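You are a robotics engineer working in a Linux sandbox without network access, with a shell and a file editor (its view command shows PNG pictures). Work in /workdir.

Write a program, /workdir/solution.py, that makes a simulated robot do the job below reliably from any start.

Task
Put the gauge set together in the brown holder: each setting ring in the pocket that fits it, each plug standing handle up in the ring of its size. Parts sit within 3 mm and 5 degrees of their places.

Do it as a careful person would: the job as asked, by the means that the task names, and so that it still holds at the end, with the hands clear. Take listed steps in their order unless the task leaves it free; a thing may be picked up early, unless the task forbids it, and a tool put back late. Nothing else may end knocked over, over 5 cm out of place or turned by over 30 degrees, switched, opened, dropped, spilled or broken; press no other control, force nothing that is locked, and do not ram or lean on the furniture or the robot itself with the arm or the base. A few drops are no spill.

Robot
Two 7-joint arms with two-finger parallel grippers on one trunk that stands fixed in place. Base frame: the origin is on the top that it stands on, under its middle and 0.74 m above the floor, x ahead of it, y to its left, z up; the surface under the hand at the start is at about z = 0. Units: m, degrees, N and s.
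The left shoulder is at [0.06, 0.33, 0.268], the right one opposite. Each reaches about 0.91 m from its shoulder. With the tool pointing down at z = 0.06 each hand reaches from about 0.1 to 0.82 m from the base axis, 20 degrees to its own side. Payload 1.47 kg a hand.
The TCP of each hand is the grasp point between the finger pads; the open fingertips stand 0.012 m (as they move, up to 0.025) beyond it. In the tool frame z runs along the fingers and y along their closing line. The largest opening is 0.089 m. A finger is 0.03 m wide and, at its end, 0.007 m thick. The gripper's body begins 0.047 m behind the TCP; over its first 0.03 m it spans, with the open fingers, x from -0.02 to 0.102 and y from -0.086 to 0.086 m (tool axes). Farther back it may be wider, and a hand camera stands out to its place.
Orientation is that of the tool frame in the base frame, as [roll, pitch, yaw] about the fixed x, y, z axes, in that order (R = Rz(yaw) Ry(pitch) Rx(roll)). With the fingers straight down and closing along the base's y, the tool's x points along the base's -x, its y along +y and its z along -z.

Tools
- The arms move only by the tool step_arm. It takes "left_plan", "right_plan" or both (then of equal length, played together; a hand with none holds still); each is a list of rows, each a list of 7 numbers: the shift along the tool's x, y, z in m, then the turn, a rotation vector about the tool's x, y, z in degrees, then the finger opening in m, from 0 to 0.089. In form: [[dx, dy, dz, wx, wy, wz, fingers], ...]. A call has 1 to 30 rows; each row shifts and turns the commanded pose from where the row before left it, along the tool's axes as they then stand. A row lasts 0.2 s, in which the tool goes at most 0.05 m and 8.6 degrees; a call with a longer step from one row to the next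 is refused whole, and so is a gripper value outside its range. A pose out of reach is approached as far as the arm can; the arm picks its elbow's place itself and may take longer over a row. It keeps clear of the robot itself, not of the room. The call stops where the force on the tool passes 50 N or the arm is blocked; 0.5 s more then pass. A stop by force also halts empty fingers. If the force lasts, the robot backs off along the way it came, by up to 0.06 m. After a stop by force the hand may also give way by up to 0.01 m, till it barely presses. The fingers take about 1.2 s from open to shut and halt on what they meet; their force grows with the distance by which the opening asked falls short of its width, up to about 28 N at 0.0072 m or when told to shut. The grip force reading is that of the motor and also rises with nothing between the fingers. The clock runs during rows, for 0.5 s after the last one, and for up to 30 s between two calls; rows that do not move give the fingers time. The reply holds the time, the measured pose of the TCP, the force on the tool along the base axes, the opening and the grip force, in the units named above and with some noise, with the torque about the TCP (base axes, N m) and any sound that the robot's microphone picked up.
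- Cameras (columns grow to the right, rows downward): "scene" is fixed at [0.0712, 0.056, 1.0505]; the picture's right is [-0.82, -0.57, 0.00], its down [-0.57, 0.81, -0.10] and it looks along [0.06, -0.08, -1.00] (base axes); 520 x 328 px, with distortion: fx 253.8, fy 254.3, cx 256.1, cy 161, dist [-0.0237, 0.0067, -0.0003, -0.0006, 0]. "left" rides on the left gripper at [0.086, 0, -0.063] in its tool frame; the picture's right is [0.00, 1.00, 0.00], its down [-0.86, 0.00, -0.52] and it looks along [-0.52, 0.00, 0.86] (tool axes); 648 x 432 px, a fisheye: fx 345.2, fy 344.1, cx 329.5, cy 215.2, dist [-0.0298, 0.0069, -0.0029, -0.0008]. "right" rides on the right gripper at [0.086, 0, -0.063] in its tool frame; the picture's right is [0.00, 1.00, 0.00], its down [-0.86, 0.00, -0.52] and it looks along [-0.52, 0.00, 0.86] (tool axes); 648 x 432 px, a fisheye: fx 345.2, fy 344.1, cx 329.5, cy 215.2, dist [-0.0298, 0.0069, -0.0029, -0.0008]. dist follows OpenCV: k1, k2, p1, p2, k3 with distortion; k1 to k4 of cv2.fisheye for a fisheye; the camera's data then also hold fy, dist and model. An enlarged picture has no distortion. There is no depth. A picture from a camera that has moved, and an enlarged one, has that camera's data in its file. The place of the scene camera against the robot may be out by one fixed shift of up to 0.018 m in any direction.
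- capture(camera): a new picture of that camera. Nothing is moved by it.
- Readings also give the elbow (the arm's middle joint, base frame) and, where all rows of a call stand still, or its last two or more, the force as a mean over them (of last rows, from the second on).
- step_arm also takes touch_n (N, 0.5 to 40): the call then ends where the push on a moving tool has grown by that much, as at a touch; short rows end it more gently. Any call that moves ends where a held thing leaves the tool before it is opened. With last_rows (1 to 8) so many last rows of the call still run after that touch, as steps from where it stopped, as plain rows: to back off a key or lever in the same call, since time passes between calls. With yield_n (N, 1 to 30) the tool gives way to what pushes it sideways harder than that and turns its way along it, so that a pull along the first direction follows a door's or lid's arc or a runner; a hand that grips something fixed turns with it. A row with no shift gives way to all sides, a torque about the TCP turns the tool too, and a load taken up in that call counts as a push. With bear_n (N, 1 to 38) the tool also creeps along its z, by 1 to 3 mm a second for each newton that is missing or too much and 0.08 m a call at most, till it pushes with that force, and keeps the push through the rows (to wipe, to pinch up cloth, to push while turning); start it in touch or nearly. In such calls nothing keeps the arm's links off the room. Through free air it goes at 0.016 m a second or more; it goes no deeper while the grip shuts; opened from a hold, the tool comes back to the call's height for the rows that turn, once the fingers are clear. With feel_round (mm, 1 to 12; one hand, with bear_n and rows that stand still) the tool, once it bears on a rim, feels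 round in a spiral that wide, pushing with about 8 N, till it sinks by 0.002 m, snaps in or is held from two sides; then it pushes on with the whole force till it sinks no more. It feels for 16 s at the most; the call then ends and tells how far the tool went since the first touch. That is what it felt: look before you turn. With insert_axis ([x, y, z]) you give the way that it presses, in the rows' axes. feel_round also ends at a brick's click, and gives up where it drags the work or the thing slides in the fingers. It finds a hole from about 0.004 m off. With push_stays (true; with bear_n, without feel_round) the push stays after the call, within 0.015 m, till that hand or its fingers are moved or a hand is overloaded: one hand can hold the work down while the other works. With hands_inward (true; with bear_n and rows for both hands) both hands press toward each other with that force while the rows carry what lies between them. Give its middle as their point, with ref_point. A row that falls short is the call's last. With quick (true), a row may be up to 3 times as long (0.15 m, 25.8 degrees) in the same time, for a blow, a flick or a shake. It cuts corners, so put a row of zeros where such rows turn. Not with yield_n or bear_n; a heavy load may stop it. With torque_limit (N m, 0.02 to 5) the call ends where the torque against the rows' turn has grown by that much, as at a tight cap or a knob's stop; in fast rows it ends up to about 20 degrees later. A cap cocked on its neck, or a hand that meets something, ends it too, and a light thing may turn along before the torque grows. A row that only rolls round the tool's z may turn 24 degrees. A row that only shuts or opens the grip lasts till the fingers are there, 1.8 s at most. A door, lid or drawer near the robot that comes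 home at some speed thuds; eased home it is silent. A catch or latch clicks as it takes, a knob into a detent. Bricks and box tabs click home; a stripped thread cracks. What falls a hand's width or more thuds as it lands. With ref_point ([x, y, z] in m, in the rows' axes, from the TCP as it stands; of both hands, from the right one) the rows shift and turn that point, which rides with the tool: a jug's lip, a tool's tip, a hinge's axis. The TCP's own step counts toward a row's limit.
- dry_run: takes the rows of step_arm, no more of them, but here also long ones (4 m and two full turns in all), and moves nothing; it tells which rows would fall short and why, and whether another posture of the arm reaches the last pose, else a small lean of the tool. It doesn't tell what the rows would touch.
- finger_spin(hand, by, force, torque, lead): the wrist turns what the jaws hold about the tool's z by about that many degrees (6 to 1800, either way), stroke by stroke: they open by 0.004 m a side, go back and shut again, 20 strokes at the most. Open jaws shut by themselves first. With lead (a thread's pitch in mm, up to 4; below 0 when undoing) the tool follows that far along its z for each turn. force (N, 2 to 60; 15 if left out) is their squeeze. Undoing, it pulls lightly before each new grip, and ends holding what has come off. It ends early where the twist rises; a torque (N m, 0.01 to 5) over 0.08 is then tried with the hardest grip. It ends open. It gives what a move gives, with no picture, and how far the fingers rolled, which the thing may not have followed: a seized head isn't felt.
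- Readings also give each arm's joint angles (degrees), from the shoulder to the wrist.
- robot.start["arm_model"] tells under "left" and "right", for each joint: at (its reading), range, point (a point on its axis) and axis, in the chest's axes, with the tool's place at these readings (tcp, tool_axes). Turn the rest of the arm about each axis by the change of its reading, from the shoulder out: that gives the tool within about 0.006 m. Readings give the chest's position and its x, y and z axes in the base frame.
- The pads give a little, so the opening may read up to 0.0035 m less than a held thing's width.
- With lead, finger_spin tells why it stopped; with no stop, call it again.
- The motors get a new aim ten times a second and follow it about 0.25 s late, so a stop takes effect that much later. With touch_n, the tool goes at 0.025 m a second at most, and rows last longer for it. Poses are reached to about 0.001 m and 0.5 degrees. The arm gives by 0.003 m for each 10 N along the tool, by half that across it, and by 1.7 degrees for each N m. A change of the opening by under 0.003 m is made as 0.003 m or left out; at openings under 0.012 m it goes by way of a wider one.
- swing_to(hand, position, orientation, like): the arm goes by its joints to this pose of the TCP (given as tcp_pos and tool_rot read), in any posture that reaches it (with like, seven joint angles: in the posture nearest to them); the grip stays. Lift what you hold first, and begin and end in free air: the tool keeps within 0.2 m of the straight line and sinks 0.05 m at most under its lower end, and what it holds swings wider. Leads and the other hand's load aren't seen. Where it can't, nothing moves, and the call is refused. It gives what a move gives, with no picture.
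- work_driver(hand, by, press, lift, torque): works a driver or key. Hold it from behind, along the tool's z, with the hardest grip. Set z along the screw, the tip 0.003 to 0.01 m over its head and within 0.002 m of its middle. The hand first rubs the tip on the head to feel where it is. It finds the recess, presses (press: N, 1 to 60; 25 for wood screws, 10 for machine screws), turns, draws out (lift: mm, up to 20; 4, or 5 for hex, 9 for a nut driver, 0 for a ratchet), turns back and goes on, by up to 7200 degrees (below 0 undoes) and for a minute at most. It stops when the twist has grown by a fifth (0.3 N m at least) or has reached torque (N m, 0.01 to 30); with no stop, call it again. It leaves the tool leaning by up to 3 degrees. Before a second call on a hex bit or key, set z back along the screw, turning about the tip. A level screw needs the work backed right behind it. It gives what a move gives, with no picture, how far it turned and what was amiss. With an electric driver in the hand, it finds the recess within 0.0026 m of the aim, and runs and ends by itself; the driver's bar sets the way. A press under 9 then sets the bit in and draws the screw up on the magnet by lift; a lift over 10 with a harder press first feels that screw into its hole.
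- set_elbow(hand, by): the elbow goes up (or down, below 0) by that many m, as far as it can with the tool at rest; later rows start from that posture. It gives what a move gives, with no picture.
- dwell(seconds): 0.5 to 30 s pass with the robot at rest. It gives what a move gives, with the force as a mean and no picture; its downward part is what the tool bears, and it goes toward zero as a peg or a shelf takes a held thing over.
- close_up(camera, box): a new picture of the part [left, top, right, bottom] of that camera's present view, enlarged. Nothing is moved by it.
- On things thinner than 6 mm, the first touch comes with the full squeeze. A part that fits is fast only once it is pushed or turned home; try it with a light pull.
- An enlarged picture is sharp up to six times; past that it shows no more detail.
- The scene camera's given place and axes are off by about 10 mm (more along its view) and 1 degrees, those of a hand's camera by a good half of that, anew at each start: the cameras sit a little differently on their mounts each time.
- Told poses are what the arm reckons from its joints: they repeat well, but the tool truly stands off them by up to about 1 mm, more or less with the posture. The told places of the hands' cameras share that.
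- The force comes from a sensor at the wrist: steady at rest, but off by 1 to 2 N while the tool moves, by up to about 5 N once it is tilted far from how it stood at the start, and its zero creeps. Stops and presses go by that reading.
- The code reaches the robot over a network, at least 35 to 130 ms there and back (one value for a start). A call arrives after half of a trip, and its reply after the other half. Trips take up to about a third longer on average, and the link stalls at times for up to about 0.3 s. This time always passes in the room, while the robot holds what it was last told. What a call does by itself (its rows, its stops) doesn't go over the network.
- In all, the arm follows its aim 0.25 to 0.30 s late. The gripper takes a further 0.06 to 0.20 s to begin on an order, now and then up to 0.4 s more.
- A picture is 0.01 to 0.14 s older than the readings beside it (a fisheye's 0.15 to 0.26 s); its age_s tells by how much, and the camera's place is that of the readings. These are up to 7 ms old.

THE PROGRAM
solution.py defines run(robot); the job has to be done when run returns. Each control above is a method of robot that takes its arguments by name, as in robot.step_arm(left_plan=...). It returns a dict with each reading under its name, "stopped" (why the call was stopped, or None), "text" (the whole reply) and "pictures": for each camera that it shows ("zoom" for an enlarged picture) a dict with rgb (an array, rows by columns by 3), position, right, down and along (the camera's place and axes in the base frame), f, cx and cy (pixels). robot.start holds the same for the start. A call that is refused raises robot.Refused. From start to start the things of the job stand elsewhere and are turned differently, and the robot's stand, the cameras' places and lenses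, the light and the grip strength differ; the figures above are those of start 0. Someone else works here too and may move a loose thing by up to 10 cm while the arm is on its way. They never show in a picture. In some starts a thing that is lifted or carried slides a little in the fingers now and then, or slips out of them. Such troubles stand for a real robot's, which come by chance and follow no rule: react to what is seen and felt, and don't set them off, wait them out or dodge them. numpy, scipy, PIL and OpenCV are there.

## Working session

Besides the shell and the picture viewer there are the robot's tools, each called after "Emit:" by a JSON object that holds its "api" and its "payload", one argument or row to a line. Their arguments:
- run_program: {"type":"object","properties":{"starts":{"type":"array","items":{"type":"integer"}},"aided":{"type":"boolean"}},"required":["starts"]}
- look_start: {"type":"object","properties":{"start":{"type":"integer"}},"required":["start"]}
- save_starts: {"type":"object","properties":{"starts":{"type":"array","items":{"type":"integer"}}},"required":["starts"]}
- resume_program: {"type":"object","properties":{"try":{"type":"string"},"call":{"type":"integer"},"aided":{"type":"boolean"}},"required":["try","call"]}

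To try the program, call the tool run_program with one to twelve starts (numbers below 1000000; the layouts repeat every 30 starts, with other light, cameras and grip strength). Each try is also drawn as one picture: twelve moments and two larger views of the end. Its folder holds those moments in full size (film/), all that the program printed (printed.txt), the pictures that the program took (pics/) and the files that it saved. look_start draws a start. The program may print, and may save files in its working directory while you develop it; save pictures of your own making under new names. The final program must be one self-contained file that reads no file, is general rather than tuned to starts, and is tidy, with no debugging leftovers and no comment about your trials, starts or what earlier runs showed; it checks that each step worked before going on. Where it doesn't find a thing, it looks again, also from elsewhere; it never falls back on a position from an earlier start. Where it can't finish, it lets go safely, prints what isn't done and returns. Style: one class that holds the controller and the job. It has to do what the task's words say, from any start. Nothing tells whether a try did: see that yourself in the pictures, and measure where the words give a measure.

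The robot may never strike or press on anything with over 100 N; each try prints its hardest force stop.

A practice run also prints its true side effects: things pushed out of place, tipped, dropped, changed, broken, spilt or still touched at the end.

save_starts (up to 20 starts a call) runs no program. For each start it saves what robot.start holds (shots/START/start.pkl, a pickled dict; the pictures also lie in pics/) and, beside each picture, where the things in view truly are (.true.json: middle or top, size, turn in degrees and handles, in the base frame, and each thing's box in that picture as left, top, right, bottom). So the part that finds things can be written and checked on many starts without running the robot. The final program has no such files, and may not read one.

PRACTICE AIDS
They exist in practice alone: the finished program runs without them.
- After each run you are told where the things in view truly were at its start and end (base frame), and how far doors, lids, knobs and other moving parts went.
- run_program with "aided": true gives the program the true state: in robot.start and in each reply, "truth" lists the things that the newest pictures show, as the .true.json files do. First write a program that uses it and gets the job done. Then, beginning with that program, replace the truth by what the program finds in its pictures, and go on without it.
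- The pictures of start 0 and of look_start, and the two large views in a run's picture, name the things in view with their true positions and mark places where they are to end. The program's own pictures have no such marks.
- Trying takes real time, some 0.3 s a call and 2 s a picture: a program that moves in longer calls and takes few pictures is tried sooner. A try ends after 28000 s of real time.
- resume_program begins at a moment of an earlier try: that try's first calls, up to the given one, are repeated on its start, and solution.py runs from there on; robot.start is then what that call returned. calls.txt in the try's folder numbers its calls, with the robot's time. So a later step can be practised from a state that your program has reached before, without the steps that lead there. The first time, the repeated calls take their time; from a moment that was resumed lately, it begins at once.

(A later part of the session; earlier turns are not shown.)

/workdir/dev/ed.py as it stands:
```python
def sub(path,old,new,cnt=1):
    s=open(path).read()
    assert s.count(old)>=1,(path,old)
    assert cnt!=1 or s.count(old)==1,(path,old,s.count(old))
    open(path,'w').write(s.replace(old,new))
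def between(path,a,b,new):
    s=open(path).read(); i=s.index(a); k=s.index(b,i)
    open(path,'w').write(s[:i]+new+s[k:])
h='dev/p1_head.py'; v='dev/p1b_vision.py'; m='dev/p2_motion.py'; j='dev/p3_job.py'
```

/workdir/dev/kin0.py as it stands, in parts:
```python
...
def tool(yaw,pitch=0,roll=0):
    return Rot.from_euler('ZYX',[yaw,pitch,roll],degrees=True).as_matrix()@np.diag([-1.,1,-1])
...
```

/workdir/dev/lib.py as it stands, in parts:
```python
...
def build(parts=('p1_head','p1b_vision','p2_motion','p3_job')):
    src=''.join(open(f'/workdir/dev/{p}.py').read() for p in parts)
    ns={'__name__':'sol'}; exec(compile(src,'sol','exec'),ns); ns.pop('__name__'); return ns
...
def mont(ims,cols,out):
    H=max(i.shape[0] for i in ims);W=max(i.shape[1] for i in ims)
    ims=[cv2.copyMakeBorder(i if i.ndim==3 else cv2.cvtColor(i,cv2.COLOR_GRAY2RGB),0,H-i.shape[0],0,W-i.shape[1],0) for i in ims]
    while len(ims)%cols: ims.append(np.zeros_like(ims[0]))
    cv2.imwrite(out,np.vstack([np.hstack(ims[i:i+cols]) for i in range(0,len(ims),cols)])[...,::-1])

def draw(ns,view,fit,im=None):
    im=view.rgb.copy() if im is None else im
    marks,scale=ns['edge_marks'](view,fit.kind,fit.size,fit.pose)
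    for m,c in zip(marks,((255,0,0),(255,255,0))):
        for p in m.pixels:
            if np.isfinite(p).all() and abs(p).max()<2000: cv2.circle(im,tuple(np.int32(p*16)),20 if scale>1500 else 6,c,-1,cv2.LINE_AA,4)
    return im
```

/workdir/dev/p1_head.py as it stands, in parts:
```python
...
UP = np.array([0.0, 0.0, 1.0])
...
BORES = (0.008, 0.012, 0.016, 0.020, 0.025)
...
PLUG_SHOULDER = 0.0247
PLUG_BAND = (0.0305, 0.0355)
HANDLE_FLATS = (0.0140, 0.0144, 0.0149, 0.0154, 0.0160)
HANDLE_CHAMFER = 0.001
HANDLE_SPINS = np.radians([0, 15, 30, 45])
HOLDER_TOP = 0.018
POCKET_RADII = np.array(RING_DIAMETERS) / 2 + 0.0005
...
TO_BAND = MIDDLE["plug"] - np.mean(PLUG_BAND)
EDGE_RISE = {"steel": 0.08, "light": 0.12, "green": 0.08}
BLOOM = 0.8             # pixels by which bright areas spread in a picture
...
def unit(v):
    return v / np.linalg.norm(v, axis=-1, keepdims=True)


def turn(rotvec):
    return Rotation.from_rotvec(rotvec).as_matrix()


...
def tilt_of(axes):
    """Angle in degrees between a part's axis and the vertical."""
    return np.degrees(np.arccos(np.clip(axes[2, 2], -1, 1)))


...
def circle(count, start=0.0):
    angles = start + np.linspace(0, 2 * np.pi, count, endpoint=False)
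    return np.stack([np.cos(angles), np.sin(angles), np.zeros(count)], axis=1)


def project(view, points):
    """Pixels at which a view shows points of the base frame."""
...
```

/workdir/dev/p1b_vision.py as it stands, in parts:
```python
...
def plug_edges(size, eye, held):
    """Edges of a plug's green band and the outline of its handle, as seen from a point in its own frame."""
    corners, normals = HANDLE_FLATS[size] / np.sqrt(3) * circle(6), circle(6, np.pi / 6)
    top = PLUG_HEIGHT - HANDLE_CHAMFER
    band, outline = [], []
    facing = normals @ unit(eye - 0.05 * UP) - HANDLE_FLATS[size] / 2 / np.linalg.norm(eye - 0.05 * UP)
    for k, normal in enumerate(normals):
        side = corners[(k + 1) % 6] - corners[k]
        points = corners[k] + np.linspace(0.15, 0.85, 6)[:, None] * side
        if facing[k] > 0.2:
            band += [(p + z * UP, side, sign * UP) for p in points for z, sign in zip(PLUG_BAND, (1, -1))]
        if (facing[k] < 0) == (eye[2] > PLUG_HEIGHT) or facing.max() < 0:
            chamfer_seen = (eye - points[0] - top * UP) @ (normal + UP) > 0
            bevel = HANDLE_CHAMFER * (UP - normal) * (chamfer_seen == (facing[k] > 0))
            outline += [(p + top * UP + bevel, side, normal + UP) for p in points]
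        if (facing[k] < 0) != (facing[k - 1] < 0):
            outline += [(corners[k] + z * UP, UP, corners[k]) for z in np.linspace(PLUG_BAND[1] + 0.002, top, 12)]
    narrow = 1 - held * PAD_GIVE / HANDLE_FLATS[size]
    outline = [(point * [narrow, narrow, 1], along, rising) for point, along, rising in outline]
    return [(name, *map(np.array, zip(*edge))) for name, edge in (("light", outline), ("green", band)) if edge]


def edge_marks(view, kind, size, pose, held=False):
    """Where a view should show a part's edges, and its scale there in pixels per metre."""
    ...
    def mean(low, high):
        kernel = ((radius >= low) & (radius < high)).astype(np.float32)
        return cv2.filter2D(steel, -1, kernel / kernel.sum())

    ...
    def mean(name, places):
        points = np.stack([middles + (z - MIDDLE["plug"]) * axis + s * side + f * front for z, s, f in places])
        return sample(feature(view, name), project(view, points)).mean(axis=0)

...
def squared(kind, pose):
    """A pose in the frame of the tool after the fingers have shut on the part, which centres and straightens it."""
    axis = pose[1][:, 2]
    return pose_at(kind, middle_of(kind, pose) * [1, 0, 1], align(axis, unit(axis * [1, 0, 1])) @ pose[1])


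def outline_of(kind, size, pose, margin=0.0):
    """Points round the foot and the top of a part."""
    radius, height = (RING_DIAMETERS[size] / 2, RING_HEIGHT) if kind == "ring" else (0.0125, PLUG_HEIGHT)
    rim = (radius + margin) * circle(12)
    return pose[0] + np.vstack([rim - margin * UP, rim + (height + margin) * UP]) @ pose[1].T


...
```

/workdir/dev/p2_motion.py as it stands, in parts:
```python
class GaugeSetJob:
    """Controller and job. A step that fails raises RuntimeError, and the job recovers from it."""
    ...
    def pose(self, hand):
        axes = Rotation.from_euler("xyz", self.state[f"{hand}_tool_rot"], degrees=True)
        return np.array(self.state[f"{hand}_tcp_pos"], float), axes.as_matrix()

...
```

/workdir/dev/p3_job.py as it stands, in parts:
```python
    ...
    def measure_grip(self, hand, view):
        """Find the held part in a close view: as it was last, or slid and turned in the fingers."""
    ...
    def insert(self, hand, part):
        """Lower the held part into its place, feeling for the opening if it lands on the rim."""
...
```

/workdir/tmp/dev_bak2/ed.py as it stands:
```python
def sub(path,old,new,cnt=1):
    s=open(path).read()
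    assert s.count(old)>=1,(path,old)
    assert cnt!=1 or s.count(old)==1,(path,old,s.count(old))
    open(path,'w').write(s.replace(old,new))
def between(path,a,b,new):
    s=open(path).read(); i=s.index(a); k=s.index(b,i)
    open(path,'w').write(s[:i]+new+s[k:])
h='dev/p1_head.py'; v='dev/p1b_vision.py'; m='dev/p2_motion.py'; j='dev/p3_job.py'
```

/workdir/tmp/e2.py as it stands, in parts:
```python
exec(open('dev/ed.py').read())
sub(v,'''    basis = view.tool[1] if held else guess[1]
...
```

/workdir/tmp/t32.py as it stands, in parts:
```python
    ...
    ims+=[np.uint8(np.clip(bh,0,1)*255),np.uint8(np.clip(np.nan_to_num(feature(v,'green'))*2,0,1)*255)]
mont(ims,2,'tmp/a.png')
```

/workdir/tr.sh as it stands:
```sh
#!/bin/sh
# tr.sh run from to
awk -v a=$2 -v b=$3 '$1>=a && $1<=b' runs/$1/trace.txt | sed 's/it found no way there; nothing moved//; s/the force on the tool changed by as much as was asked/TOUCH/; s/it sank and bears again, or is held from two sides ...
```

```bash
cd /workdir; cat > tmp/t39.py <<'EOF'
# build chains of held views with the prior from the pick
import os; os.environ['OMP_NUM_THREADS']='1'; os.environ['OPENBLAS_NUM_THREADS']='1'
import sys,re,copy; sys.path.insert(0,'dev')
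from lib import *
ns=build(); globals().update(ns)
chains=[]
for d in sorted(glob.glob('runs/01[3-9]_start*')+glob.glob('runs/02*_start*')):
    if not os.path.exists(d+'/log.pkl') or not os.path.exists(d+'/trace.txt'): continue
    L=pickle.load(open(d+'/log.pkl','rb')); V={v.n:v for v in L['views'] if v.dist is None}
    cur=None
    for l in open(d+'/trace.txt'):
        w=l.split()
        if not w or not w[0].isdigit(): continue
        n=int(w[0])
        if 'pick ->' in l:
            v=V[max(k for k in V if k<=n)]
            if not hasattr(v,'fit'): cur=None; continue
            g=np.array(eval(l.split('grip')[1]))/1000
            cur=Record(run=d[5:],kind=v.fit.kind,size=v.fit.size,grip=(g,v.tool[1].T@v.fit.pose[1]),views=[],lying=tilt_of(v.fit.pose[1])>45); chains.append(cur)
        if 'measure_grip ->' in l and cur and n in V and any(cur.kind in t['name'] for t in V[n].truth):
            v=V[n]; v.features={}; cur.views.append(v)
chains=[c for c in chains if c.views]
print(len(chains),sum(c.kind=='plug' for c in chains),sum(c.lying for c in chains))
pickle.dump(chains,open('tmp/chains.pkl','wb'))
EOF
python3 tmp/t39.py
cat > tmp/t40.py <<'EOF'
import os; os.environ['OMP_NUM_THREADS']='1'; os.environ['OPENBLAS_NUM_THREADS']='1'
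import sys,re,copy; sys.path.insert(0,'dev')
from lib import *
ns=build(); globals().update(ns)
def err(v,kind,pose):
    c=pose[0]+pose[1][:,2]*(0.035 if kind=='plug' else 0.009)
    t=min([t for t in v.truth if kind in t['name']],key=lambda t:np.linalg.norm(c-t['centre']))
    e=(c-t['centre'])*1000; x=unit(np.cross(v.tool[1][:,1],UP))
    return np.array([e@x,e@np.cross(UP,x),e[2]]), tilt_of(pose[1]), min(t['tilt'],180-t['tilt'])
chains=pickle.load(open('tmp/chains.pkl','rb'))
mode=sys.argv[1]; E=[]
for c in chains:
    g=squared(c.kind,c.grip); pitch=np.degrees(np.arctan2(g[1][0,2],-g[1][2,2]))
    if mode=='steep' and not (c.kind=='plug' and abs(pitch)>35): continue
    if mode=='plug' and not (c.kind=='plug' and abs(pitch)<=35): continue
    if mode=='ring' and c.kind!='ring': continue
    job=GaugeSetJob.__new__(GaugeSetJob); part=Record(kind=c.kind,size=c.size,grip=g); line=''
    for k,v in enumerate(c.views[:2]):
        job.load={v.hand:part}
        if k==0:
            e,a,b=err(v,c.kind,(v.tool[0]+v.tool[1]@g[0],v.tool[1]@g[1])); line+=f'prior {np.round(e,1)} {a:.0f}/{b} '; e00=e
        f=job.measure_grip(v.hand,v); e,a,b=err(v,c.kind,f.pose); line+=f'| q{f.quality:.2f} {np.round(e,1)} {a:.0f}/{b} '
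    E.append([*np.abs(e),abs(a-b)])
    if mode=='steep' or np.abs(e).max()>2 or abs(a-b)>3: print(c.run,c.views[0].n,c.size,f'p{pitch:.0f} w{v.width*1000:.1f}',line)
print(len(E),'mean',np.round(np.mean(E,0),2),'90%',np.round(np.percentile(E,90,axis=0),1))
EOF
python3 tmp/t40.py steep
```

```text
87 43 17
015_start12 724 3 p-46 w17.5 prior [-4.3 -0.7  2. ] 0/2 | q0.70 [-0.8  0.6  0.4] 9/2 | q0.73 [-1.4  0.5  0.1] 9/0 
015_start7 368 0 p-44 w16.0 prior [-6.7 -0.4  1.3] 0/1 | q0.55 [-6.2 -0.3  1.7] 0/1 | q0.65 [-2.3  2.1  0.7] 8/0 
015_start7 600 1 p-44 w16.3 prior [-5.  -0.3  1.9] 1/1 | q0.49 [-5.1  1.3  1.6] 1/1 | q0.54 [-6.4  0.6  0.9] 5/5 
015_start7 825 2 p87 w17.3 prior [ 1.3 -0.7  0.7] 0/1 | q0.86 [0.9 0.2 1.9] 0/1 | q0.84 [0.5 0.8 1.4] 0/1 
017_start12 1360 0 p-52 w14.4 prior [-3.1 -0.3  1.9] 1/5 | q0.91 [-4.1  0.2  1.1] 10/5 | q0.89 [-3.9  0.3  0.2] 10/5 
017_start7 582 0 p-42 w14.1 prior [-7.   0.2  2.5] 0/2 | q0.70 [-7.3  0.3  2.1] 0/2 | q0.76 [-5.5  0.6  0.4] 15/2 
017_start7 945 3 p-55 w17.6 prior [-1.  -0.5  1. ] 1/1 | q0.69 [-0.1 -0.7  1.1] 1/1 | q0.69 [ 0.8 -1.   1.2] 1/1 
017_start7 1004 4 p-45 w18.2 prior [-0.4  0.2  0. ] 0/1 | q0.65 [1.1 0.7 0.6] 0/1 | q0.68 [ 2.1 -0.2  0.8] 1/1 
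018_start12 586 0 p-44 w16.0 prior [ 0.5 -0.2  2. ] 0/0 | q0.64 [3.3 1.4 0.3] 4/0 | q0.84 [5.3 0.6 0.5] 8/7 
018_start12 640 0 p-46 w16.0 prior [0.5 0.3 0.7] 0/1 | q0.82 [1.2 1.1 0.6] 0/1 | q0.86 [2.2 1.1 0.9] 1/0 
018_start12 756 1 p-45 w16.3 prior [ 1.2 -0.1  1.8] 0/1 | q0.74 [ 1.4  1.1 -0.1] 7/1 | q0.73 [2.4 1.4 0.7] 1/8 
018_start12 1039 2 p-44 w17.1 prior [ 0.9 -0.2  0.9] 0/0 | q0.65 [6.7 1.6 1. ] 11/0 | q0.67 [6.5 2.  1.3] 8/3 
018_start12 1120 3 p74 w17.5 prior [-0.4  0.2 -2.8] 0/1 | q0.69 [-0.9  1.  -0.4] 0/1 | q0.66 [-0.8  1.1  0.4] 0/1 
018_start12 1395 4 p-55 w17.1 prior [-2.4 -0.2  2.7] 1/9 | q0.74 [ 1.8 -0.   0.5] 4/9 | q0.76 [1.4 0.5 0.1] 4/2 
018_start7 868 3 p-45 w17.6 prior [ 0.5  0.4 -0.3] 0/1 | q0.66 [4.9 1.6 1.1] 2/1 | q0.64 [4.3 2.  0.3] 2/2 
018_start7 927 4 p88 w16.0 prior [ 0.   0.5 -1.7] 0/2 | q0.91 [0.5 0.3 2.6] 4/2 
018_start7 970 4 p75 w16.0 prior [ 1.1 -0.2 -0.9] 0/4 | q0.47 [ 0.  -0.3  0.7] 0/4 | q0.32 [ 1.6 -1.2 -5.1] 14/18 
17 mean [2.82 0.96 1.04 3.48] 90% [5.9 2.  1.9 8.2]
```

```bash
cd /workdir; cat > tmp/t41.py <<'EOF'
import sys; sys.path.insert(0,'dev')
from lib import *
ns=build(); globals().update(ns)
chains=pickle.load(open('tmp/chains.pkl','rb')); ims=[]
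for c in chains:
    if (c.run,c.views[0].n) in [('018_start12',1039),('018_start7',868),('018_start12',586),('015_start7',368),('017_start7',582),('018_start12',1120)]:
        v=c.views[0]; g=squared(c.kind,c.grip); pose=(v.tool[0]+v.tool[1]@g[0],v.tool[1]@g[1])
        marks,scale=edge_marks(v,'plug',c.size,pose,True)
        im=(255*(v.rgb/255.)**0.6).astype(np.uint8).copy()
        for m,col in zip(marks,((255,0,0),(255,255,0))):
            for p in m.pixels: cv2.circle(im,tuple(np.int32(p*16)),14,col,-1,cv2.LINE_AA,4)
        P=project(v,outline_of('plug',c.size,pose,0.002)); a,b=P.min(0),P.max(0); mid=(a+b)/2; hh=(b-a).max()/2
        M=np.array([[210/hh,0,140-mid[0]*210/hh],[0,210/hh,210-mid[1]*210/hh]])*1.3
        im=cv2.warpAffine(im,M,(364,546),flags=cv2.INTER_CUBIC); cv2.putText(im,f'{c.run} {v.n} {scale/1000:.1f}',(5,15),0,0.5,(255,255,0)); ims.append(im)
mont(ims,3,'tmp/a.png')
EOF
python3 tmp/t41.py
```

```text
(no output)
```

View /workdir/tmp/a.png

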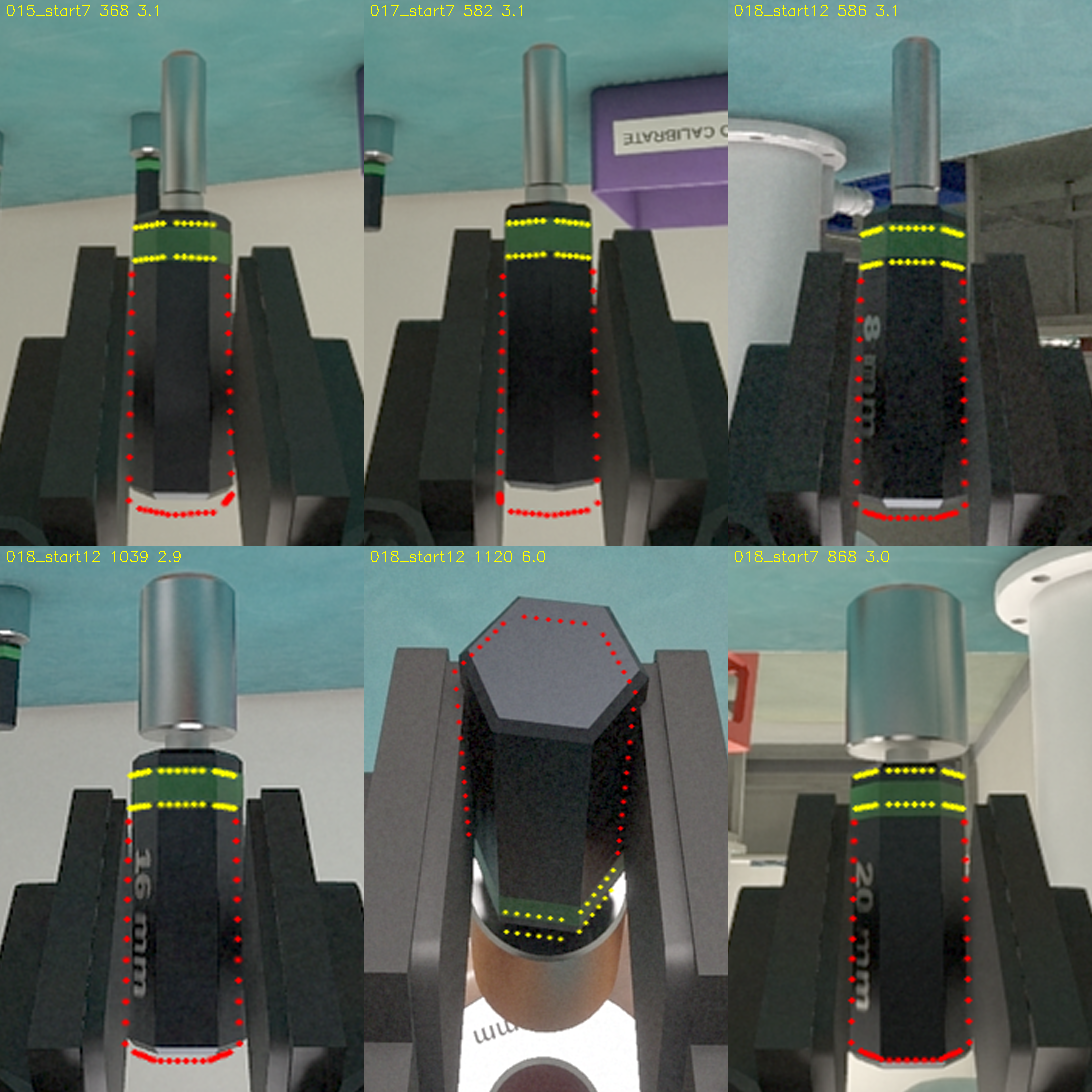

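```bash
cd /workdir; cat > tmp/t42.py <<'EOF'
import os; os.environ['OMP_NUM_THREADS']='1'; os.environ['OPENBLAS_NUM_THREADS']='1'
import sys,re,copy; sys.path.insert(0,'dev')
from lib import *
ns=build(); globals().update(ns)
exec(open('tmp/t40.py').read().split('chains=')[0].split('globals().update(ns)')[1])
chains=pickle.load(open('tmp/chains.pkl','rb'))
fp=ns['fit_pose']; got=[]
def spy(*a,**k): f=fp(*a,**k); got.append(f); return f
ns['fit_pose']=spy
for c in chains:
    g=squared(c.kind,c.grip); pitch=np.degrees(np.arctan2(g[1][0,2],-g[1][2,2]))
    if not (c.kind=='plug' and abs(pitch)>35): continue
    job=GaugeSetJob.__new__(GaugeSetJob); v=c.views[0]; part=Record(kind=c.kind,size=c.size,grip=g); job.load={v.hand:part}
    e,a,b=err(v,c.kind,(v.tool[0]+v.tool[1]@g[0],v.tool[1]@g[1])); line=f'prior {np.round(e,1)} {a:.0f}/{b} '
    got.clear(); job.measure_grip(v.hand,v)
    for f in got: e,a,b=err(v,c.kind,f.pose); line+=f'| q{f.quality:.2f} {np.round(f.shares,1)} {np.round(e,1)} {a:.0f} '
    print(c.run,v.n,c.size,f'p{pitch:.0f}',line)
EOF
python3 tmp/t42.py
```

```text
015_start12 724 3 p-46 prior [-4.3 -0.7  2. ] 0/2 | q0.52 [0.5 1. ] [-4.4 -0.5  1.9] 0 | q0.70 [0.8 1. ] [-0.8  0.6  0.4] 9 
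015_start7 368 0 p-44 prior [-6.7 -0.4  1.3] 0/1 | q0.55 [0.4 1. ] [-6.2 -0.3  1.7] 0 | q0.51 [0.6 0.8] [-11.7  -0.4   0.3] 19 
015_start7 600 1 p-44 prior [-5.  -0.3  1.9] 1/1 | q0.49 [0.4 0.9] [-5.1  1.3  1.6] 1 | q0.56 [0.7 0.8] [-3.7  1.9 -0.4] 15 
015_start7 825 2 p87 prior [ 1.3 -0.7  0.7] 0/1 | q0.86 [0.9 1. ] [0.9 0.2 1.9] 0 | q0.88 [0.9 1. ] [0.3 0.2 1. ] 1 
017_start12 1360 0 p-52 prior [-3.1 -0.3  1.9] 1/5 | q0.49 [0.7 0.9] [-1.4 -0.   2. ] 1 | q0.91 [1. 1.] [-4.1  0.2  1.1] 10 
017_start7 582 0 p-42 prior [-7.   0.2  2.5] 0/2 | q0.70 [0.6 1. ] [-7.3  0.3  2.1] 0 | q0.71 [0.8 1. ] [-6.5  0.7  0.4] 14 
017_start7 945 3 p-55 prior [-1.  -0.5  1. ] 1/1 | q0.69 [0.7 1. ] [-0.1 -0.7  1.1] 1 | q0.73 [0.9 1. ] [ 3.  -0.6  1.3] 2 
017_start7 1004 4 p-45 prior [-0.4  0.2  0. ] 0/1 | q0.65 [0.6 1. ] [1.1 0.7 0.6] 0 | q0.63 [0.7 1. ] [3.7 0.9 0.5] 2 
018_start12 586 0 p-44 prior [ 0.5 -0.2  2. ] 0/0 | q0.46 [0.5 1. ] [1.6 0.6 0.9] 0 | q0.64 [0.7 1. ] [3.3 1.4 0.3] 4 
018_start12 640 0 p-46 prior [0.5 0.3 0.7] 0/1 | q0.82 [0.9 1. ] [1.2 1.1 0.6] 0 | q0.87 [1. 1.] [2.8 1.  0.6] 2 
018_start12 756 1 p-45 prior [ 1.2 -0.1  1.8] 0/1 | q0.52 [0.8 1. ] [1.8 1.3 0.5] 0 | q0.74 [0.9 1. ] [ 1.4  1.1 -0.1] 7 
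018_start12 1039 2 p-44 prior [ 0.9 -0.2  0.9] 0/0 | q0.48 [0.5 1. ] [1.7 1.7 0.3] 0 | q0.65 [0.7 1. ] [6.7 1.6 1. ] 11 
018_start12 1120 3 p74 prior [-0.4  0.2 -2.8] 0/1 | q0.69 [0.8 0.9] [-0.9  1.  -0.4] 0 | q0.73 [0.8 0.9] [0.8 0.9 3.5] 3 
018_start12 1395 4 p-55 prior [-2.4 -0.2  2.7] 1/9 | q0.64 [0.7 1. ] [-3.3  0.  -0. ] 1 | q0.74 [0.8 1. ] [ 1.8 -0.   0.5] 4 
018_start7 868 3 p-45 prior [ 0.5  0.4 -0.3] 0/1 | q0.56 [0.7 1. ] [2.6 1.7 1. ] 0 | q0.66 [0.7 1. ] [4.9 1.6 1.1] 2 
018_start7 927 4 p88 prior [ 0.   0.5 -1.7] 0/2 | q0.65 [0.9 1. ] [-0.6  0.4  0.1] 0 | q0.91 [1. 1.] [0.5 0.3 2.6] 4 
018_start7 970 4 p75 prior [ 1.1 -0.2 -0.9] 0/4 | q0.47 [0.8 0.4] [ 0.  -0.3  0.7] 0 | q0.52 [0.7 0.6] [ 4.  -0.5 -1.9] 14 
```

```bash
cd /workdir; cp dev/p1b_vision.py tmp/v_before_foot.py; cp dev/p1_head.py tmp/h_before_foot.py; cat > tmp/e3.py <<'EOF'
exec(open('dev/ed.py').read())
sub(v,'''    return [(name, *map(np.array, zip(*edge))) for name, edge in (("light", outline), ("green", band)) if edge]''',
'''    arc = turn(np.linspace(-0.8, 0.8, 16)[:, None] * UP) @ unit(eye * [1, 1, 0] + 1e-9)
    side_on = held and eye[2] < 1.2 * np.linalg.norm(eye[:2])
    foot = [((BORES[size] / 2 - HEAD_CHAMFER) * d, np.cross(UP, d), -UP) for d in arc if side_on]
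    edges = (("light", outline), ("green", band), ("table", foot))
    return [(name, *map(np.array, zip(*edge))) for name, edge in edges if edge]''')
sub(h,'HANDLE_CHAMFER = 0.001\n','HANDLE_CHAMFER = 0.001\nHEAD_CHAMFER = 0.0008\n')
sub(h,'"green": 0.08}','"green": 0.08, "table": 0.06}')
EOF
python3 tmp/e3.py; python3 tmp/t42.py | grep -v " p[78]"; python3 tmp/t41.py; sed -i 's/((255,0,0),(255,255,0))/((255,0,0),(255,255,0),(255,0,255))/' tmp/t41.py dev/lib.py;  python3 tmp/t41.py
```

```text
015_start12 724 3 p-46 prior [-4.3 -0.7  2. ] 0/2 | q0.50 [0.4 1.  0.9] [-3.5 -0.2  2. ] 0 | q0.63 [0.5 1.  0.9] [-2.7 -0.6  1.9] 2 
015_start7 368 0 p-44 prior [-6.7 -0.4  1.3] 0/1 | q0.55 [0.3 1.  1. ] [-5.7 -0.4  1.7] 0 | q0.63 [0.4 1.  1. ] [-8.5 -0.3  2.4] 4 
015_start7 600 1 p-44 prior [-5.  -0.3  1.9] 1/1 | q0.50 [0.3 1.  1. ] [-3.9  0.4  1.4] 1 | q0.64 [0.6 1.  1. ] [ 3.3  0.8 -0.6] 4 
017_start12 1360 0 p-52 prior [-3.1 -0.3  1.9] 1/5 | q0.48 [0.7 0.1 1. ] [-3.1  0.   1.2] 1 | q0.92 [1. 1. 1.] [-1.3  0.2  1.3] 7 
017_start7 582 0 p-42 prior [-7.   0.2  2.5] 0/2 | q0.75 [0.6 1.  1. ] [-7.3  0.1  2.1] 0 | q0.89 [1. 1. 1.] [-1.9  0.6  0.7] 5 
017_start7 945 3 p-55 prior [-1.  -0.5  1. ] 1/1 | q0.55 [0.6 1.  0.7] [-1.  -0.7  0.9] 1 | q0.77 [0.9 1.  0.7] [-1.8 -1.6  0.6] 5 
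017_start7 1004 4 p-45 prior [-0.4  0.2  0. ] 0/1 | q0.56 [0.6 1.  0.2] [0.9 0.7 0.6] 0 | q0.62 [0.7 1.  0.4] [ 0.4 -0.   0.2] 4 
018_start12 586 0 p-44 prior [ 0.5 -0.2  2. ] 0/0 | q0.45 [0.6 1.  0.9] [0.7 0.6 0.7] 0 | q0.73 [1.  1.  0.8] [3.8 0.3 0.3] 3 
018_start12 640 0 p-46 prior [0.5 0.3 0.7] 0/1 | q0.61 [0.7 1.  1. ] [0.2 1.4 0.4] 0 | q0.81 [0.9 1.  0.9] [0.2 1.1 0.4] 3 
018_start12 756 1 p-45 prior [ 1.2 -0.1  1.8] 0/1 | q0.48 [0.6 0.9 0.4] [1.4 0.8 0.5] 0 | q0.68 [0.9 1.  0.7] [ 3.4  1.4 -0. ] 4 
018_start12 1039 2 p-44 prior [ 0.9 -0.2  0.9] 0/0 | q0.60 [0.4 1.  1. ] [0.5 0.7 0.4] 0 | q0.69 [0.5 1.  0.9] [1.2 0.5 0.3] 2 
018_start12 1395 4 p-55 prior [-2.4 -0.2  2.7] 1/9 | q0.50 [0.8 0.9 0.3] [-2.7 -0.4  0.3] 1 | q0.73 [0.8 1.  0.9] [1.1 0.  0.4] 3 
018_start7 868 3 p-45 prior [ 0.5  0.4 -0.3] 0/1 | q0.59 [0.8 0.9 0.4] [2.  1.8 0.9] 0 | q0.69 [0.9 1.  0.8] [2.1 1.9 0.7] 4 
```

View /workdir/tmp/a.png

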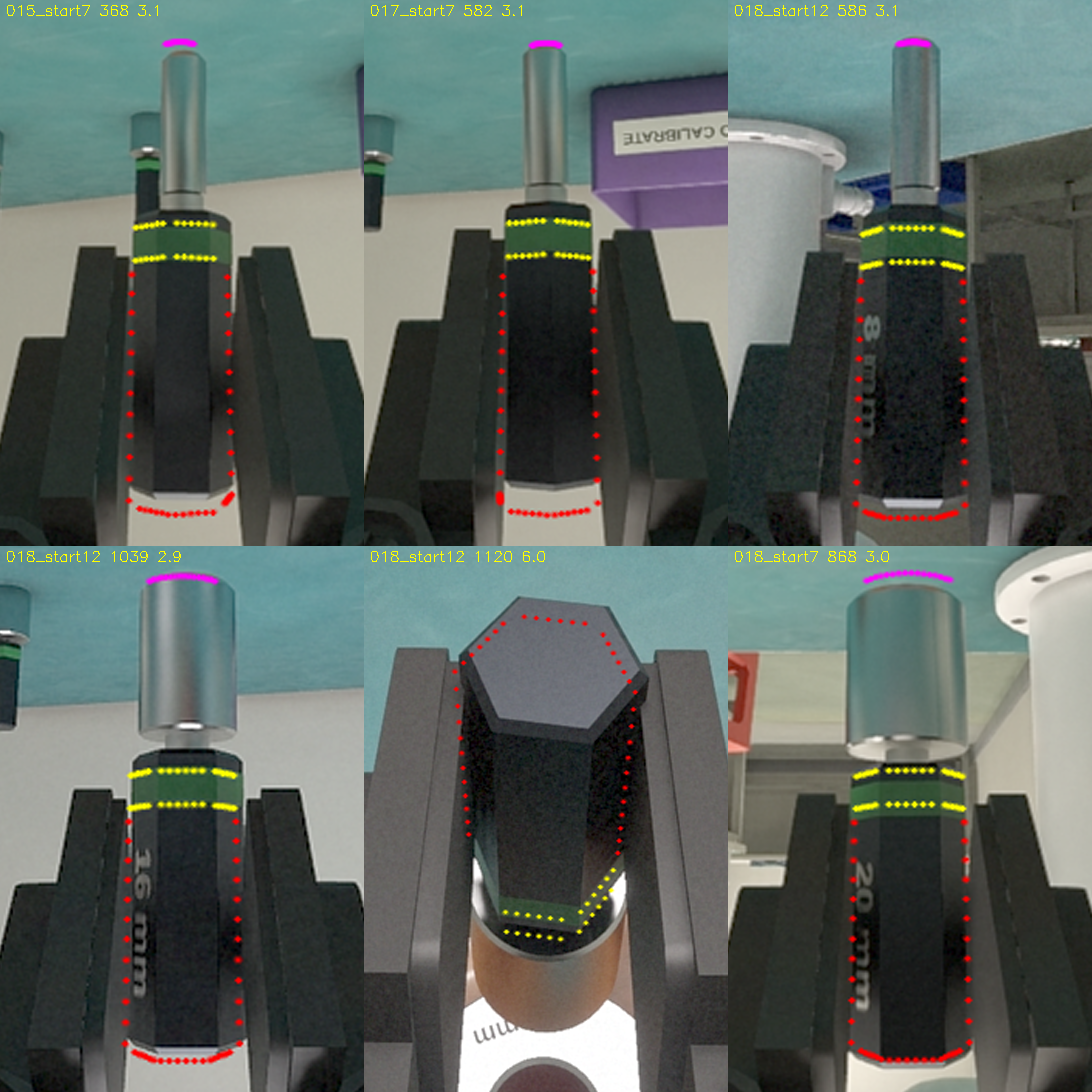

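```bash
cd /workdir; cat > tmp/t43.py <<'EOF'
import os; os.environ['OMP_NUM_THREADS']='1'; os.environ['OPENBLAS_NUM_THREADS']='1'
import sys,re,copy; sys.path.insert(0,'dev')
from lib import *
ns=build(); globals().update(ns)
exec(open('tmp/t40.py').read().split('chains=')[0].split('globals().update(ns)')[1])
chains=pickle.load(open('tmp/chains.pkl','rb'))
fp=ns['fit_pose']; got=[]
def spy(*a,**k): f=fp(*a,**k); got.append(f); return f
ns['fit_pose']=spy
for db,ch in ((0,0.0008),(0.0003,0.0008),(-0.0003,0.0008),(0.0006,0.0008),(-0.0006,0.0008)):
  ns['PLUG_BAND']=(0.0305+db,0.0355+db); ns['HEAD_CHAMFER']=ch; R=[]
  for c in chains:
    g=squared(c.kind,c.grip); pitch=np.degrees(np.arctan2(g[1][0,2],-g[1][2,2]))
    if not (c.kind=='plug' and pitch<-35): continue
    job=GaugeSetJob.__new__(GaugeSetJob); v=c.views[0]; part=Record(kind=c.kind,size=c.size,grip=g); job.load={v.hand:part}
    got.clear(); job.measure_grip(v.hand,v); f=got[1]
    x=unit(np.cross(v.tool[1][:,1],UP)); e,a,b=err(v,c.kind,f.pose)
    R.append([e[0],np.degrees(f.pose[1][:,2]@x),f.quality,got[0].quality,b])
  R=np.array(R); print(db,ch,'ex',np.round(R[:,0]).astype(int),'lean',np.round(R[:,1]).astype(int),'q',R[:,2].mean().round(2),R[:,3].mean().round(2))
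print(R[:,4])
EOF
python3 tmp/t43.py
```

```text
0 0.0008 ex [-3 -8  3 -1 -2 -2  0  4  0  3  1  1  2] lean [-2 -4  4  7  5  5  4  3  3  4  2 -3  4] q 0.73 0.55
0.0003 0.0008 ex [ 2 -8  3 -1 -2 -1  1  3  0  3  2  1  2] lean [ 3 -4  3  6  4  3  1  2  1  3  2 -5  2] q 0.74 0.57
-0.0003 0.0008 ex [ -3 -10  -3  -2  -2  -2   0   4   1   3   2   1   2] lean [-1 -4  0  9  5  7  6  5  5  6  5 -1  5] q 0.7 0.52
0.0006 0.0008 ex [ 2 -1  2 -1 -2 -1  1  3  0  2  2  1  2] lean [ 2  1  1  5  2  2 -1  1  0  2  1 -7  0] q 0.75 0.55
-0.0006 0.0008 ex [ -4 -10  -4  -2  -6  -3   0   4   1   4   1   1   2] lean [-1 -4  0 10  3  8  7  6  5  7  5  0  7] q 0.68 0.49
[2. 1. 1. 5. 2. 1. 1. 0. 1. 1. 0. 9. 1.]
```

```bash
cd /workdir; (python3 tmp/t40.py plug > tmp/o1.txt &  python3 tmp/t40.py steep | tail -1; wait); cat tmp/o1.txt; sed -i 's/PLUG_BAND = (0.0305, 0.0355)/PLUG_BAND = (0.031, 0.036)/' dev/p1_head.py; (python3 tmp/t40.py plug > tmp/o1.txt &  python3 tmp/t40.py steep; wait); cat tmp/o1.txt; python3 tmp/t40.py ring
```

```text
17 mean [2.13 0.89 1.02 3.56] 90% [4.9 1.6 1.9 7.1]
014_start26 456 4 p-15 w16.0 prior [1.2 0.2 1. ] 0/0 | q0.77 [ 0.6 -0.4  0.7] 0/0 | q0.59 [-3.2 -1.1  1.9] 18/0 
018_start7 1018 4 p-15 w16.0 prior [ 0.2 -0.7  0.2] 0/0 | q0.68 [-0.3  0.7  0.2] 0/0 | q0.59 [-3.5  0.1  0.6] 20/0 
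26 mean [0.92 0.57 0.75 1.67] 90% [1.6 1.1 1.3 0.8]
015_start12 724 3 p-46 w17.5 prior [-4.3 -0.7  2. ] 0/2 | q0.76 [2.1 0.2 0.4] 2/2 | q0.72 [1.7 0.  0.2] 3/0 
015_start7 368 0 p-44 w16.0 prior [-6.7 -0.4  1.3] 0/1 | q0.71 [-0.7  0.   0.3] 1/1 | q0.58 [-0.2  0.6  0.6] 1/0 
015_start7 600 1 p-44 w16.3 prior [-5.  -0.3  1.9] 1/1 | q0.62 [ 2.5  0.7 -0.6] 2/1 | q0.57 [ 2.3  1.2 -0.6] 4/5 
015_start7 825 2 p87 w17.3 prior [ 1.3 -0.7  0.7] 0/1 | q0.84 [1.4 0.2 2.2] 0/1 | q0.83 [1.1 0.8 1.8] 0/1 
017_start12 1360 0 p-52 w14.4 prior [-3.1 -0.3  1.9] 1/5 | q0.93 [-1.   0.3  1.1] 5/5 | q0.71 [-1.   0.3  0.2] 5/5 
017_start7 582 0 p-42 w14.1 prior [-7.   0.2  2.5] 0/2 | q0.83 [-1.6  0.6  0.3] 3/2 | q0.88 [-4.4  0.7  0. ] 11/2 
017_start7 945 3 p-55 w17.6 prior [-1.  -0.5  1. ] 1/1 | q0.77 [-1.4 -1.6  0.5] 2/1 | q0.66 [ 0.2 -1.9  0.6] 2/1 
017_start7 1004 4 p-45 w18.2 prior [-0.4  0.2  0. ] 0/1 | q0.61 [0.2 0.7 0.2] 0/1 | q0.60 [ 1.8 -0.   0.4] 1/1 
018_start12 586 0 p-44 w16.0 prior [ 0.5 -0.2  2. ] 0/0 | q0.79 [3.  0.2 0.1] 1/0 | q0.78 [ 2.9  0.2 -0. ] 5/7 
018_start12 640 0 p-46 w16.0 prior [0.5 0.3 0.7] 0/1 | q0.85 [0.1 1.2 0.1] 0/1 | q0.72 [0.8 1.2 0.5] 1/0 
018_start12 756 1 p-45 w16.3 prior [ 1.2 -0.1  1.8] 0/1 | q0.70 [ 2.9  0.9 -0.2] 1/1 | q0.71 [4.1 1.  0.8] 6/8 
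018_start12 1039 2 p-44 w17.1 prior [ 0.9 -0.2  0.9] 0/0 | q0.68 [0.5 0.5 0. ] 0/0 | q0.56 [0.5 0.9 0.8] 4/3 
018_start12 1120 3 p74 w17.5 prior [-0.4  0.2 -2.8] 0/1 | q0.69 [-0.7  1.  -0.3] 0/1 | q0.66 [-0.4  1.   0.7] 0/1 
018_start12 1395 4 p-55 w17.1 prior [-2.4 -0.2  2.7] 1/9 | q0.74 [1.4 0.  0.3] 6/9 | q0.70 [ 1.7  0.1 -0.1] 2/2 
018_start7 868 3 p-45 w17.6 prior [ 0.5  0.4 -0.3] 0/1 | q0.71 [1.7 0.8 0.6] 0/1 | q0.65 [ 1.7  0.9 -0.1] 1/2 
018_start7 927 4 p88 w16.0 prior [ 0.   0.5 -1.7] 0/2 | q0.91 [0.8 0.3 2.6] 4/2 
018_start7 970 4 p75 w16.0 prior [ 1.1 -0.2 -0.9] 0/4 | q0.48 [ 0.1 -0.4  0.7] 0/4 | q0.27 [ 1.6 -0.5 -4.6] 14/18 
17 mean [1.6  0.68 0.87 1.77] 90% [3.4 1.2 2.1 3.2]
014_start2 327 0 p0 w14.0 prior [-0.3  0.1  0.2] 0/0 | q0.90 [-1.7  0.3  0.8] 0/0 | q0.91 [-2.4  0.1  0.8] 0/0 
014_start2 426 4 p-0 w16.1 prior [-0.6  0.2  1.1] 0/0 | q0.98 [-1.6  0.3  1. ] 0/0 | q0.95 [-2.3  0.4  1.1] 0/0 
014_start26 456 4 p-15 w16.0 prior [1.2 0.2 1. ] 0/0 | q0.82 [-0.1 -0.5  0.9] 0/0 | q0.63 [-3.7 -1.1  1.9] 17/0 
018_start7 1018 4 p-15 w16.0 prior [ 0.2 -0.7  0.2] 0/0 | q0.80 [-1.   0.4  0.4] 0/0 | q0.62 [-4.3  0.6  0.9] 18/0 
26 mean [1.14 0.59 1.19 1.55] 90% [2.4 1.1 1.8 0.8]
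017_start7 238 0 p-3 w32.0 prior [ 1.6  0.  -1.1] 0/2 | q0.83 [ 1.5 -0.3 -1. ] 0/2 | q0.83 [ 2.1 -0.9 -1.2] 0/2 
018_start12 262 0 p-31 w31.5 prior [ 1.7 -0.2 -0.6] 1/4 | q0.42 [ 2.5 -0.4 -0.4] 1/4 | q0.42 [ 1.6 -2.2 -0.3] 1/4 
018_start7 238 0 p-3 w31.7 prior [ 1.9 -0.2 -0.6] 0/2 | q0.80 [ 2.4 -0.4 -0.5] 0/2 | q0.84 [ 2.7 -0.1 -1. ] 0/2 
44 mean [0.9  0.62 0.4  0.92] 90% [1.6 1.2 0.9 1.8]
```

```bash
cd /workdir; sed -i 's/PLUG_BAND = (0.031, 0.036)/PLUG_BAND = (0.0305, 0.0355)/' dev/p1_head.py; python3 - <<'EOF'
exec(open('dev/ed.py').read())
sub(v,'''            chamfer_seen = (eye - points[0] - top * UP) @ (normal + UP) > 0
            bevel = HANDLE_CHAMFER * (UP - normal) * (chamfer_seen == (facing[k] > 0))
''','''            chamfer_hidden = (eye - points[0] - top * UP) @ (normal + UP) < 0
            bevel = HANDLE_CHAMFER * (UP - normal) * chamfer_hidden
''')
EOF
(python3 tmp/t40.py plug > tmp/o1.txt &  python3 tmp/t40.py steep | cut -d'|' -f2,3 | tr '\n' ';'; wait); echo; cat tmp/o1.txt; ./tr.sh 018_start7 1017 1023 | cut -c1-200; ./tr.sh 014_start26 455 461
cat > tmp/t44.py <<'EOF'
import sys; sys.path.insert(0,'dev')
from lib import *
ns=build(); globals().update(ns)
chains=pickle.load(open('tmp/chains.pkl','rb')); ims=[]
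fp=ns['fit_pose']; got=[]
def spy(*a,**k): f=fp(*a,**k); got.append(f); return f
ns['fit_pose']=spy
for c in chains:
    if (c.run,c.views[0].n) in [('014_start26',456),('018_start7',1018)]:
        job=GaugeSetJob.__new__(GaugeSetJob); part=Record(kind=c.kind,size=c.size,grip=squared(c.kind,c.grip)); job.load={c.views[0].hand:part}
        job.measure_grip(c.views[0].hand,c.views[0]); v=c.views[1]; got.clear(); job.measure_grip(v.hand,v)
        for f in got:
            print(f.quality,f.shares,tilt_of(f.pose[1]))
            im=draw(ns,v,f,(255*(v.rgb/255.)**0.6).astype(np.uint8).copy()); ims.append(im)
mont(ims,2,'tmp/a.png')
EOF
python3 tmp/t44.py
```

```text
 q0.70 [0.4 0.1 1. ] 3/2 | q0.68 [ 0.2 -0.2  0.8] 4/0 ; q0.71 [-1.4 -0.1  0.8] 2/1 | q0.56 [-1.1  1.4  1.2] 2/0 ; q0.73 [-0.4  0.5  0.6] 1/1 | q0.60 [-4.2  1.6 -0.7] 8/5 ; q0.86 [0.9 0.2 1.9] 0/1 | q0.84 [0.5 0.8 1.4] 0/1 ; q0.87 [-1.9  0.2  1.5] 6/5 | q0.75 [-9.7  0.2 -1. ] 22/5 ; q0.85 [-2.4  0.7  0.9] 4/2 | q0.86 [-5.5  0.6  0.6] 12/2 ; q0.67 [-1.  -0.8  1.1] 1/1 | q0.72 [-0.3 -1.1  1.2] 1/1 ; q0.63 [0.1 0.7 0.7] 0/1 | q0.69 [ 1.  -0.2  1. ] 1/1 ; q0.79 [1.5 0.2 0.8] 2/0 | q0.77 [1.4 0.1 0.5] 5/7 ; q0.78 [-0.3  1.2  0.6] 0/1 | q0.74 [0.3 1.  1.1] 1/0 ; q0.70 [1.2 1.  0.5] 3/1 | q0.69 [2.3 0.7 1.3] 4/8 ; q0.75 [0.4 0.3 0.5] 0/0 | q0.49 [0.6 1.3 1.2] 4/3 ; q0.69 [-0.9  1.  -0.4] 0/1 | q0.66 [-0.8  1.1  0.4] 0/1 ; q0.74 [-0.4 -0.1  0.7] 5/9 | q0.67 [-0.   0.6  0.6] 3/2 ; q0.71 [1.2 0.4 1.2] 0/1 | q0.72 [0.2 0.7 0.6] 1/2 ; q0.91 [0.5 0.3 2.6] 4/2 ; q0.47 [ 0.  -0.3  0.7] 0/4 | q0.32 [ 1.6 -1.2 -5.1] 14/18 ;17 mean [1.78 0.78 1.24 3.15] 90% [4.7 1.3 1.9 6.6];
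014_start26 456 4 p-15 w16.0 prior [1.2 0.2 1. ] 0/0 | q0.77 [ 0.6 -0.4  0.7] 0/0 | q0.59 [-3.2 -1.1  1.9] 18/0 
018_start7 1018 4 p-15 w16.0 prior [ 0.2 -0.7  0.2] 0/0 | q0.68 [-0.3  0.7  0.2] 0/0 | q0.59 [-3.5  0.1  0.6] 20/0 
26 mean [0.92 0.57 0.75 1.67] 90% [1.6 1.1 1.3 0.8]
1017 1469.7    carry -> True q [  54.   38.   29.   82.  -35.   62. -102.]
1018 1469.7    measure_grip -> [firm 0.87 0.87] plug4 q0.87 sh[1. 1.] at [274.7, -290.0, 95.2] tilt 0.3 err [-0.2, 0.2, 0.2] true tilt 0 grip [14.7, 0.4, 63.2] axis [-14.5   0.6]
1018 1469.7    measure ring4 q0.82 sh[0.94 1.  ] at [274.3, -291.1, 12.0] tilt 0.0 err [-0.7, 0.9, 0.0] true tilt 0
1018 1469.7    sits -> True off [-0.2, 0.8, 0.0]
1018 1469.7    sight_seat -> [-0.2, 0.8, 0.0]
1020 1471.7    measure_grip -> [firm 0.89 0.90] plug4 q0.89 sh[1. 1.] at [274.8, -291.0, 42.1] tilt 0.3 err [-0.1, 0.2, 0.1] true tilt 0 grip [14.8, 0.5, 63.3] axis [-14.5   0.6]
1022 1477.5    step_arm left {'touch_n': 3} [273.3, -291.3, 77.4] F [-0.4, 0.1, 0.2] w 0.016  18 (left hand): TOUCH [] 
1022 1477.5    insert -> foot 12.4
455  581.1    carry -> True q [ 46. -44.   3. 163.   3.  76.   1.]
456  581.1    measure_grip -> [firm 0.86 0.81] plug4 q0.86 sh[1. 1.] at [175.5, -190.3, 94.7] tilt 0.9 err [-1.2, 0.3, 0.7] true tilt 0 grip [14.4, -1.7, 63.3] axis [-14.7   0.8]
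456  581.1    measure ring4 q0.80 sh[0.85 1.  ] at [173.9, -191.7, 12.0] tilt 0.0 err [-1.1, 0.3, 0.0] true tilt 0
456  581.1    sits -> True off [-1.9, -0.3, 0.0]
456  581.1    sight_seat -> [-1.9, -0.3, 0.0]
458  582.9    measure_grip -> [firm 0.85 0.84] plug4 q0.85 sh[1. 1.] at [175.3, -193.5, 41.6] tilt 1.4 err [-1.3, -0.9, 0.6] true tilt 0 grip [14.5, 0.2, 63.2] axis [-14.7  -0.8]
460  586.6    step_arm right {'touch_n': 3} [176.2, -191.0, 94.3] F [-0.3, 0.0, -0.8] w 0.016  9 (right hand): TOUCH [] 
461  594.1    step_arm right {'feel_round': 4} [177.3, -192.0, 77.6] F [-1.1, 0.6, 0.9] w 0.016  5 (right hand): SANK [] 
461  594.1    insert -> foot 12.8
0.21375932538638148 [np.float64(0.7916666666666666), np.float64(0.25), np.float64(0.75)] 0.5054609718780726
0.5879430623377895 [np.float64(0.9047619047619048), np.float64(0.7083333333333334), np.float64(0.875)] 18.293814215883927
0.1904045316149003 [np.float64(0.8333333333333334), np.float64(0.2916666666666667)] 0.3033517226376537
0.5865746511017846 [np.float64(0.9047619047619048), np.float64(0.7083333333333334), np.float64(0.8125)] 19.591890507328593
```

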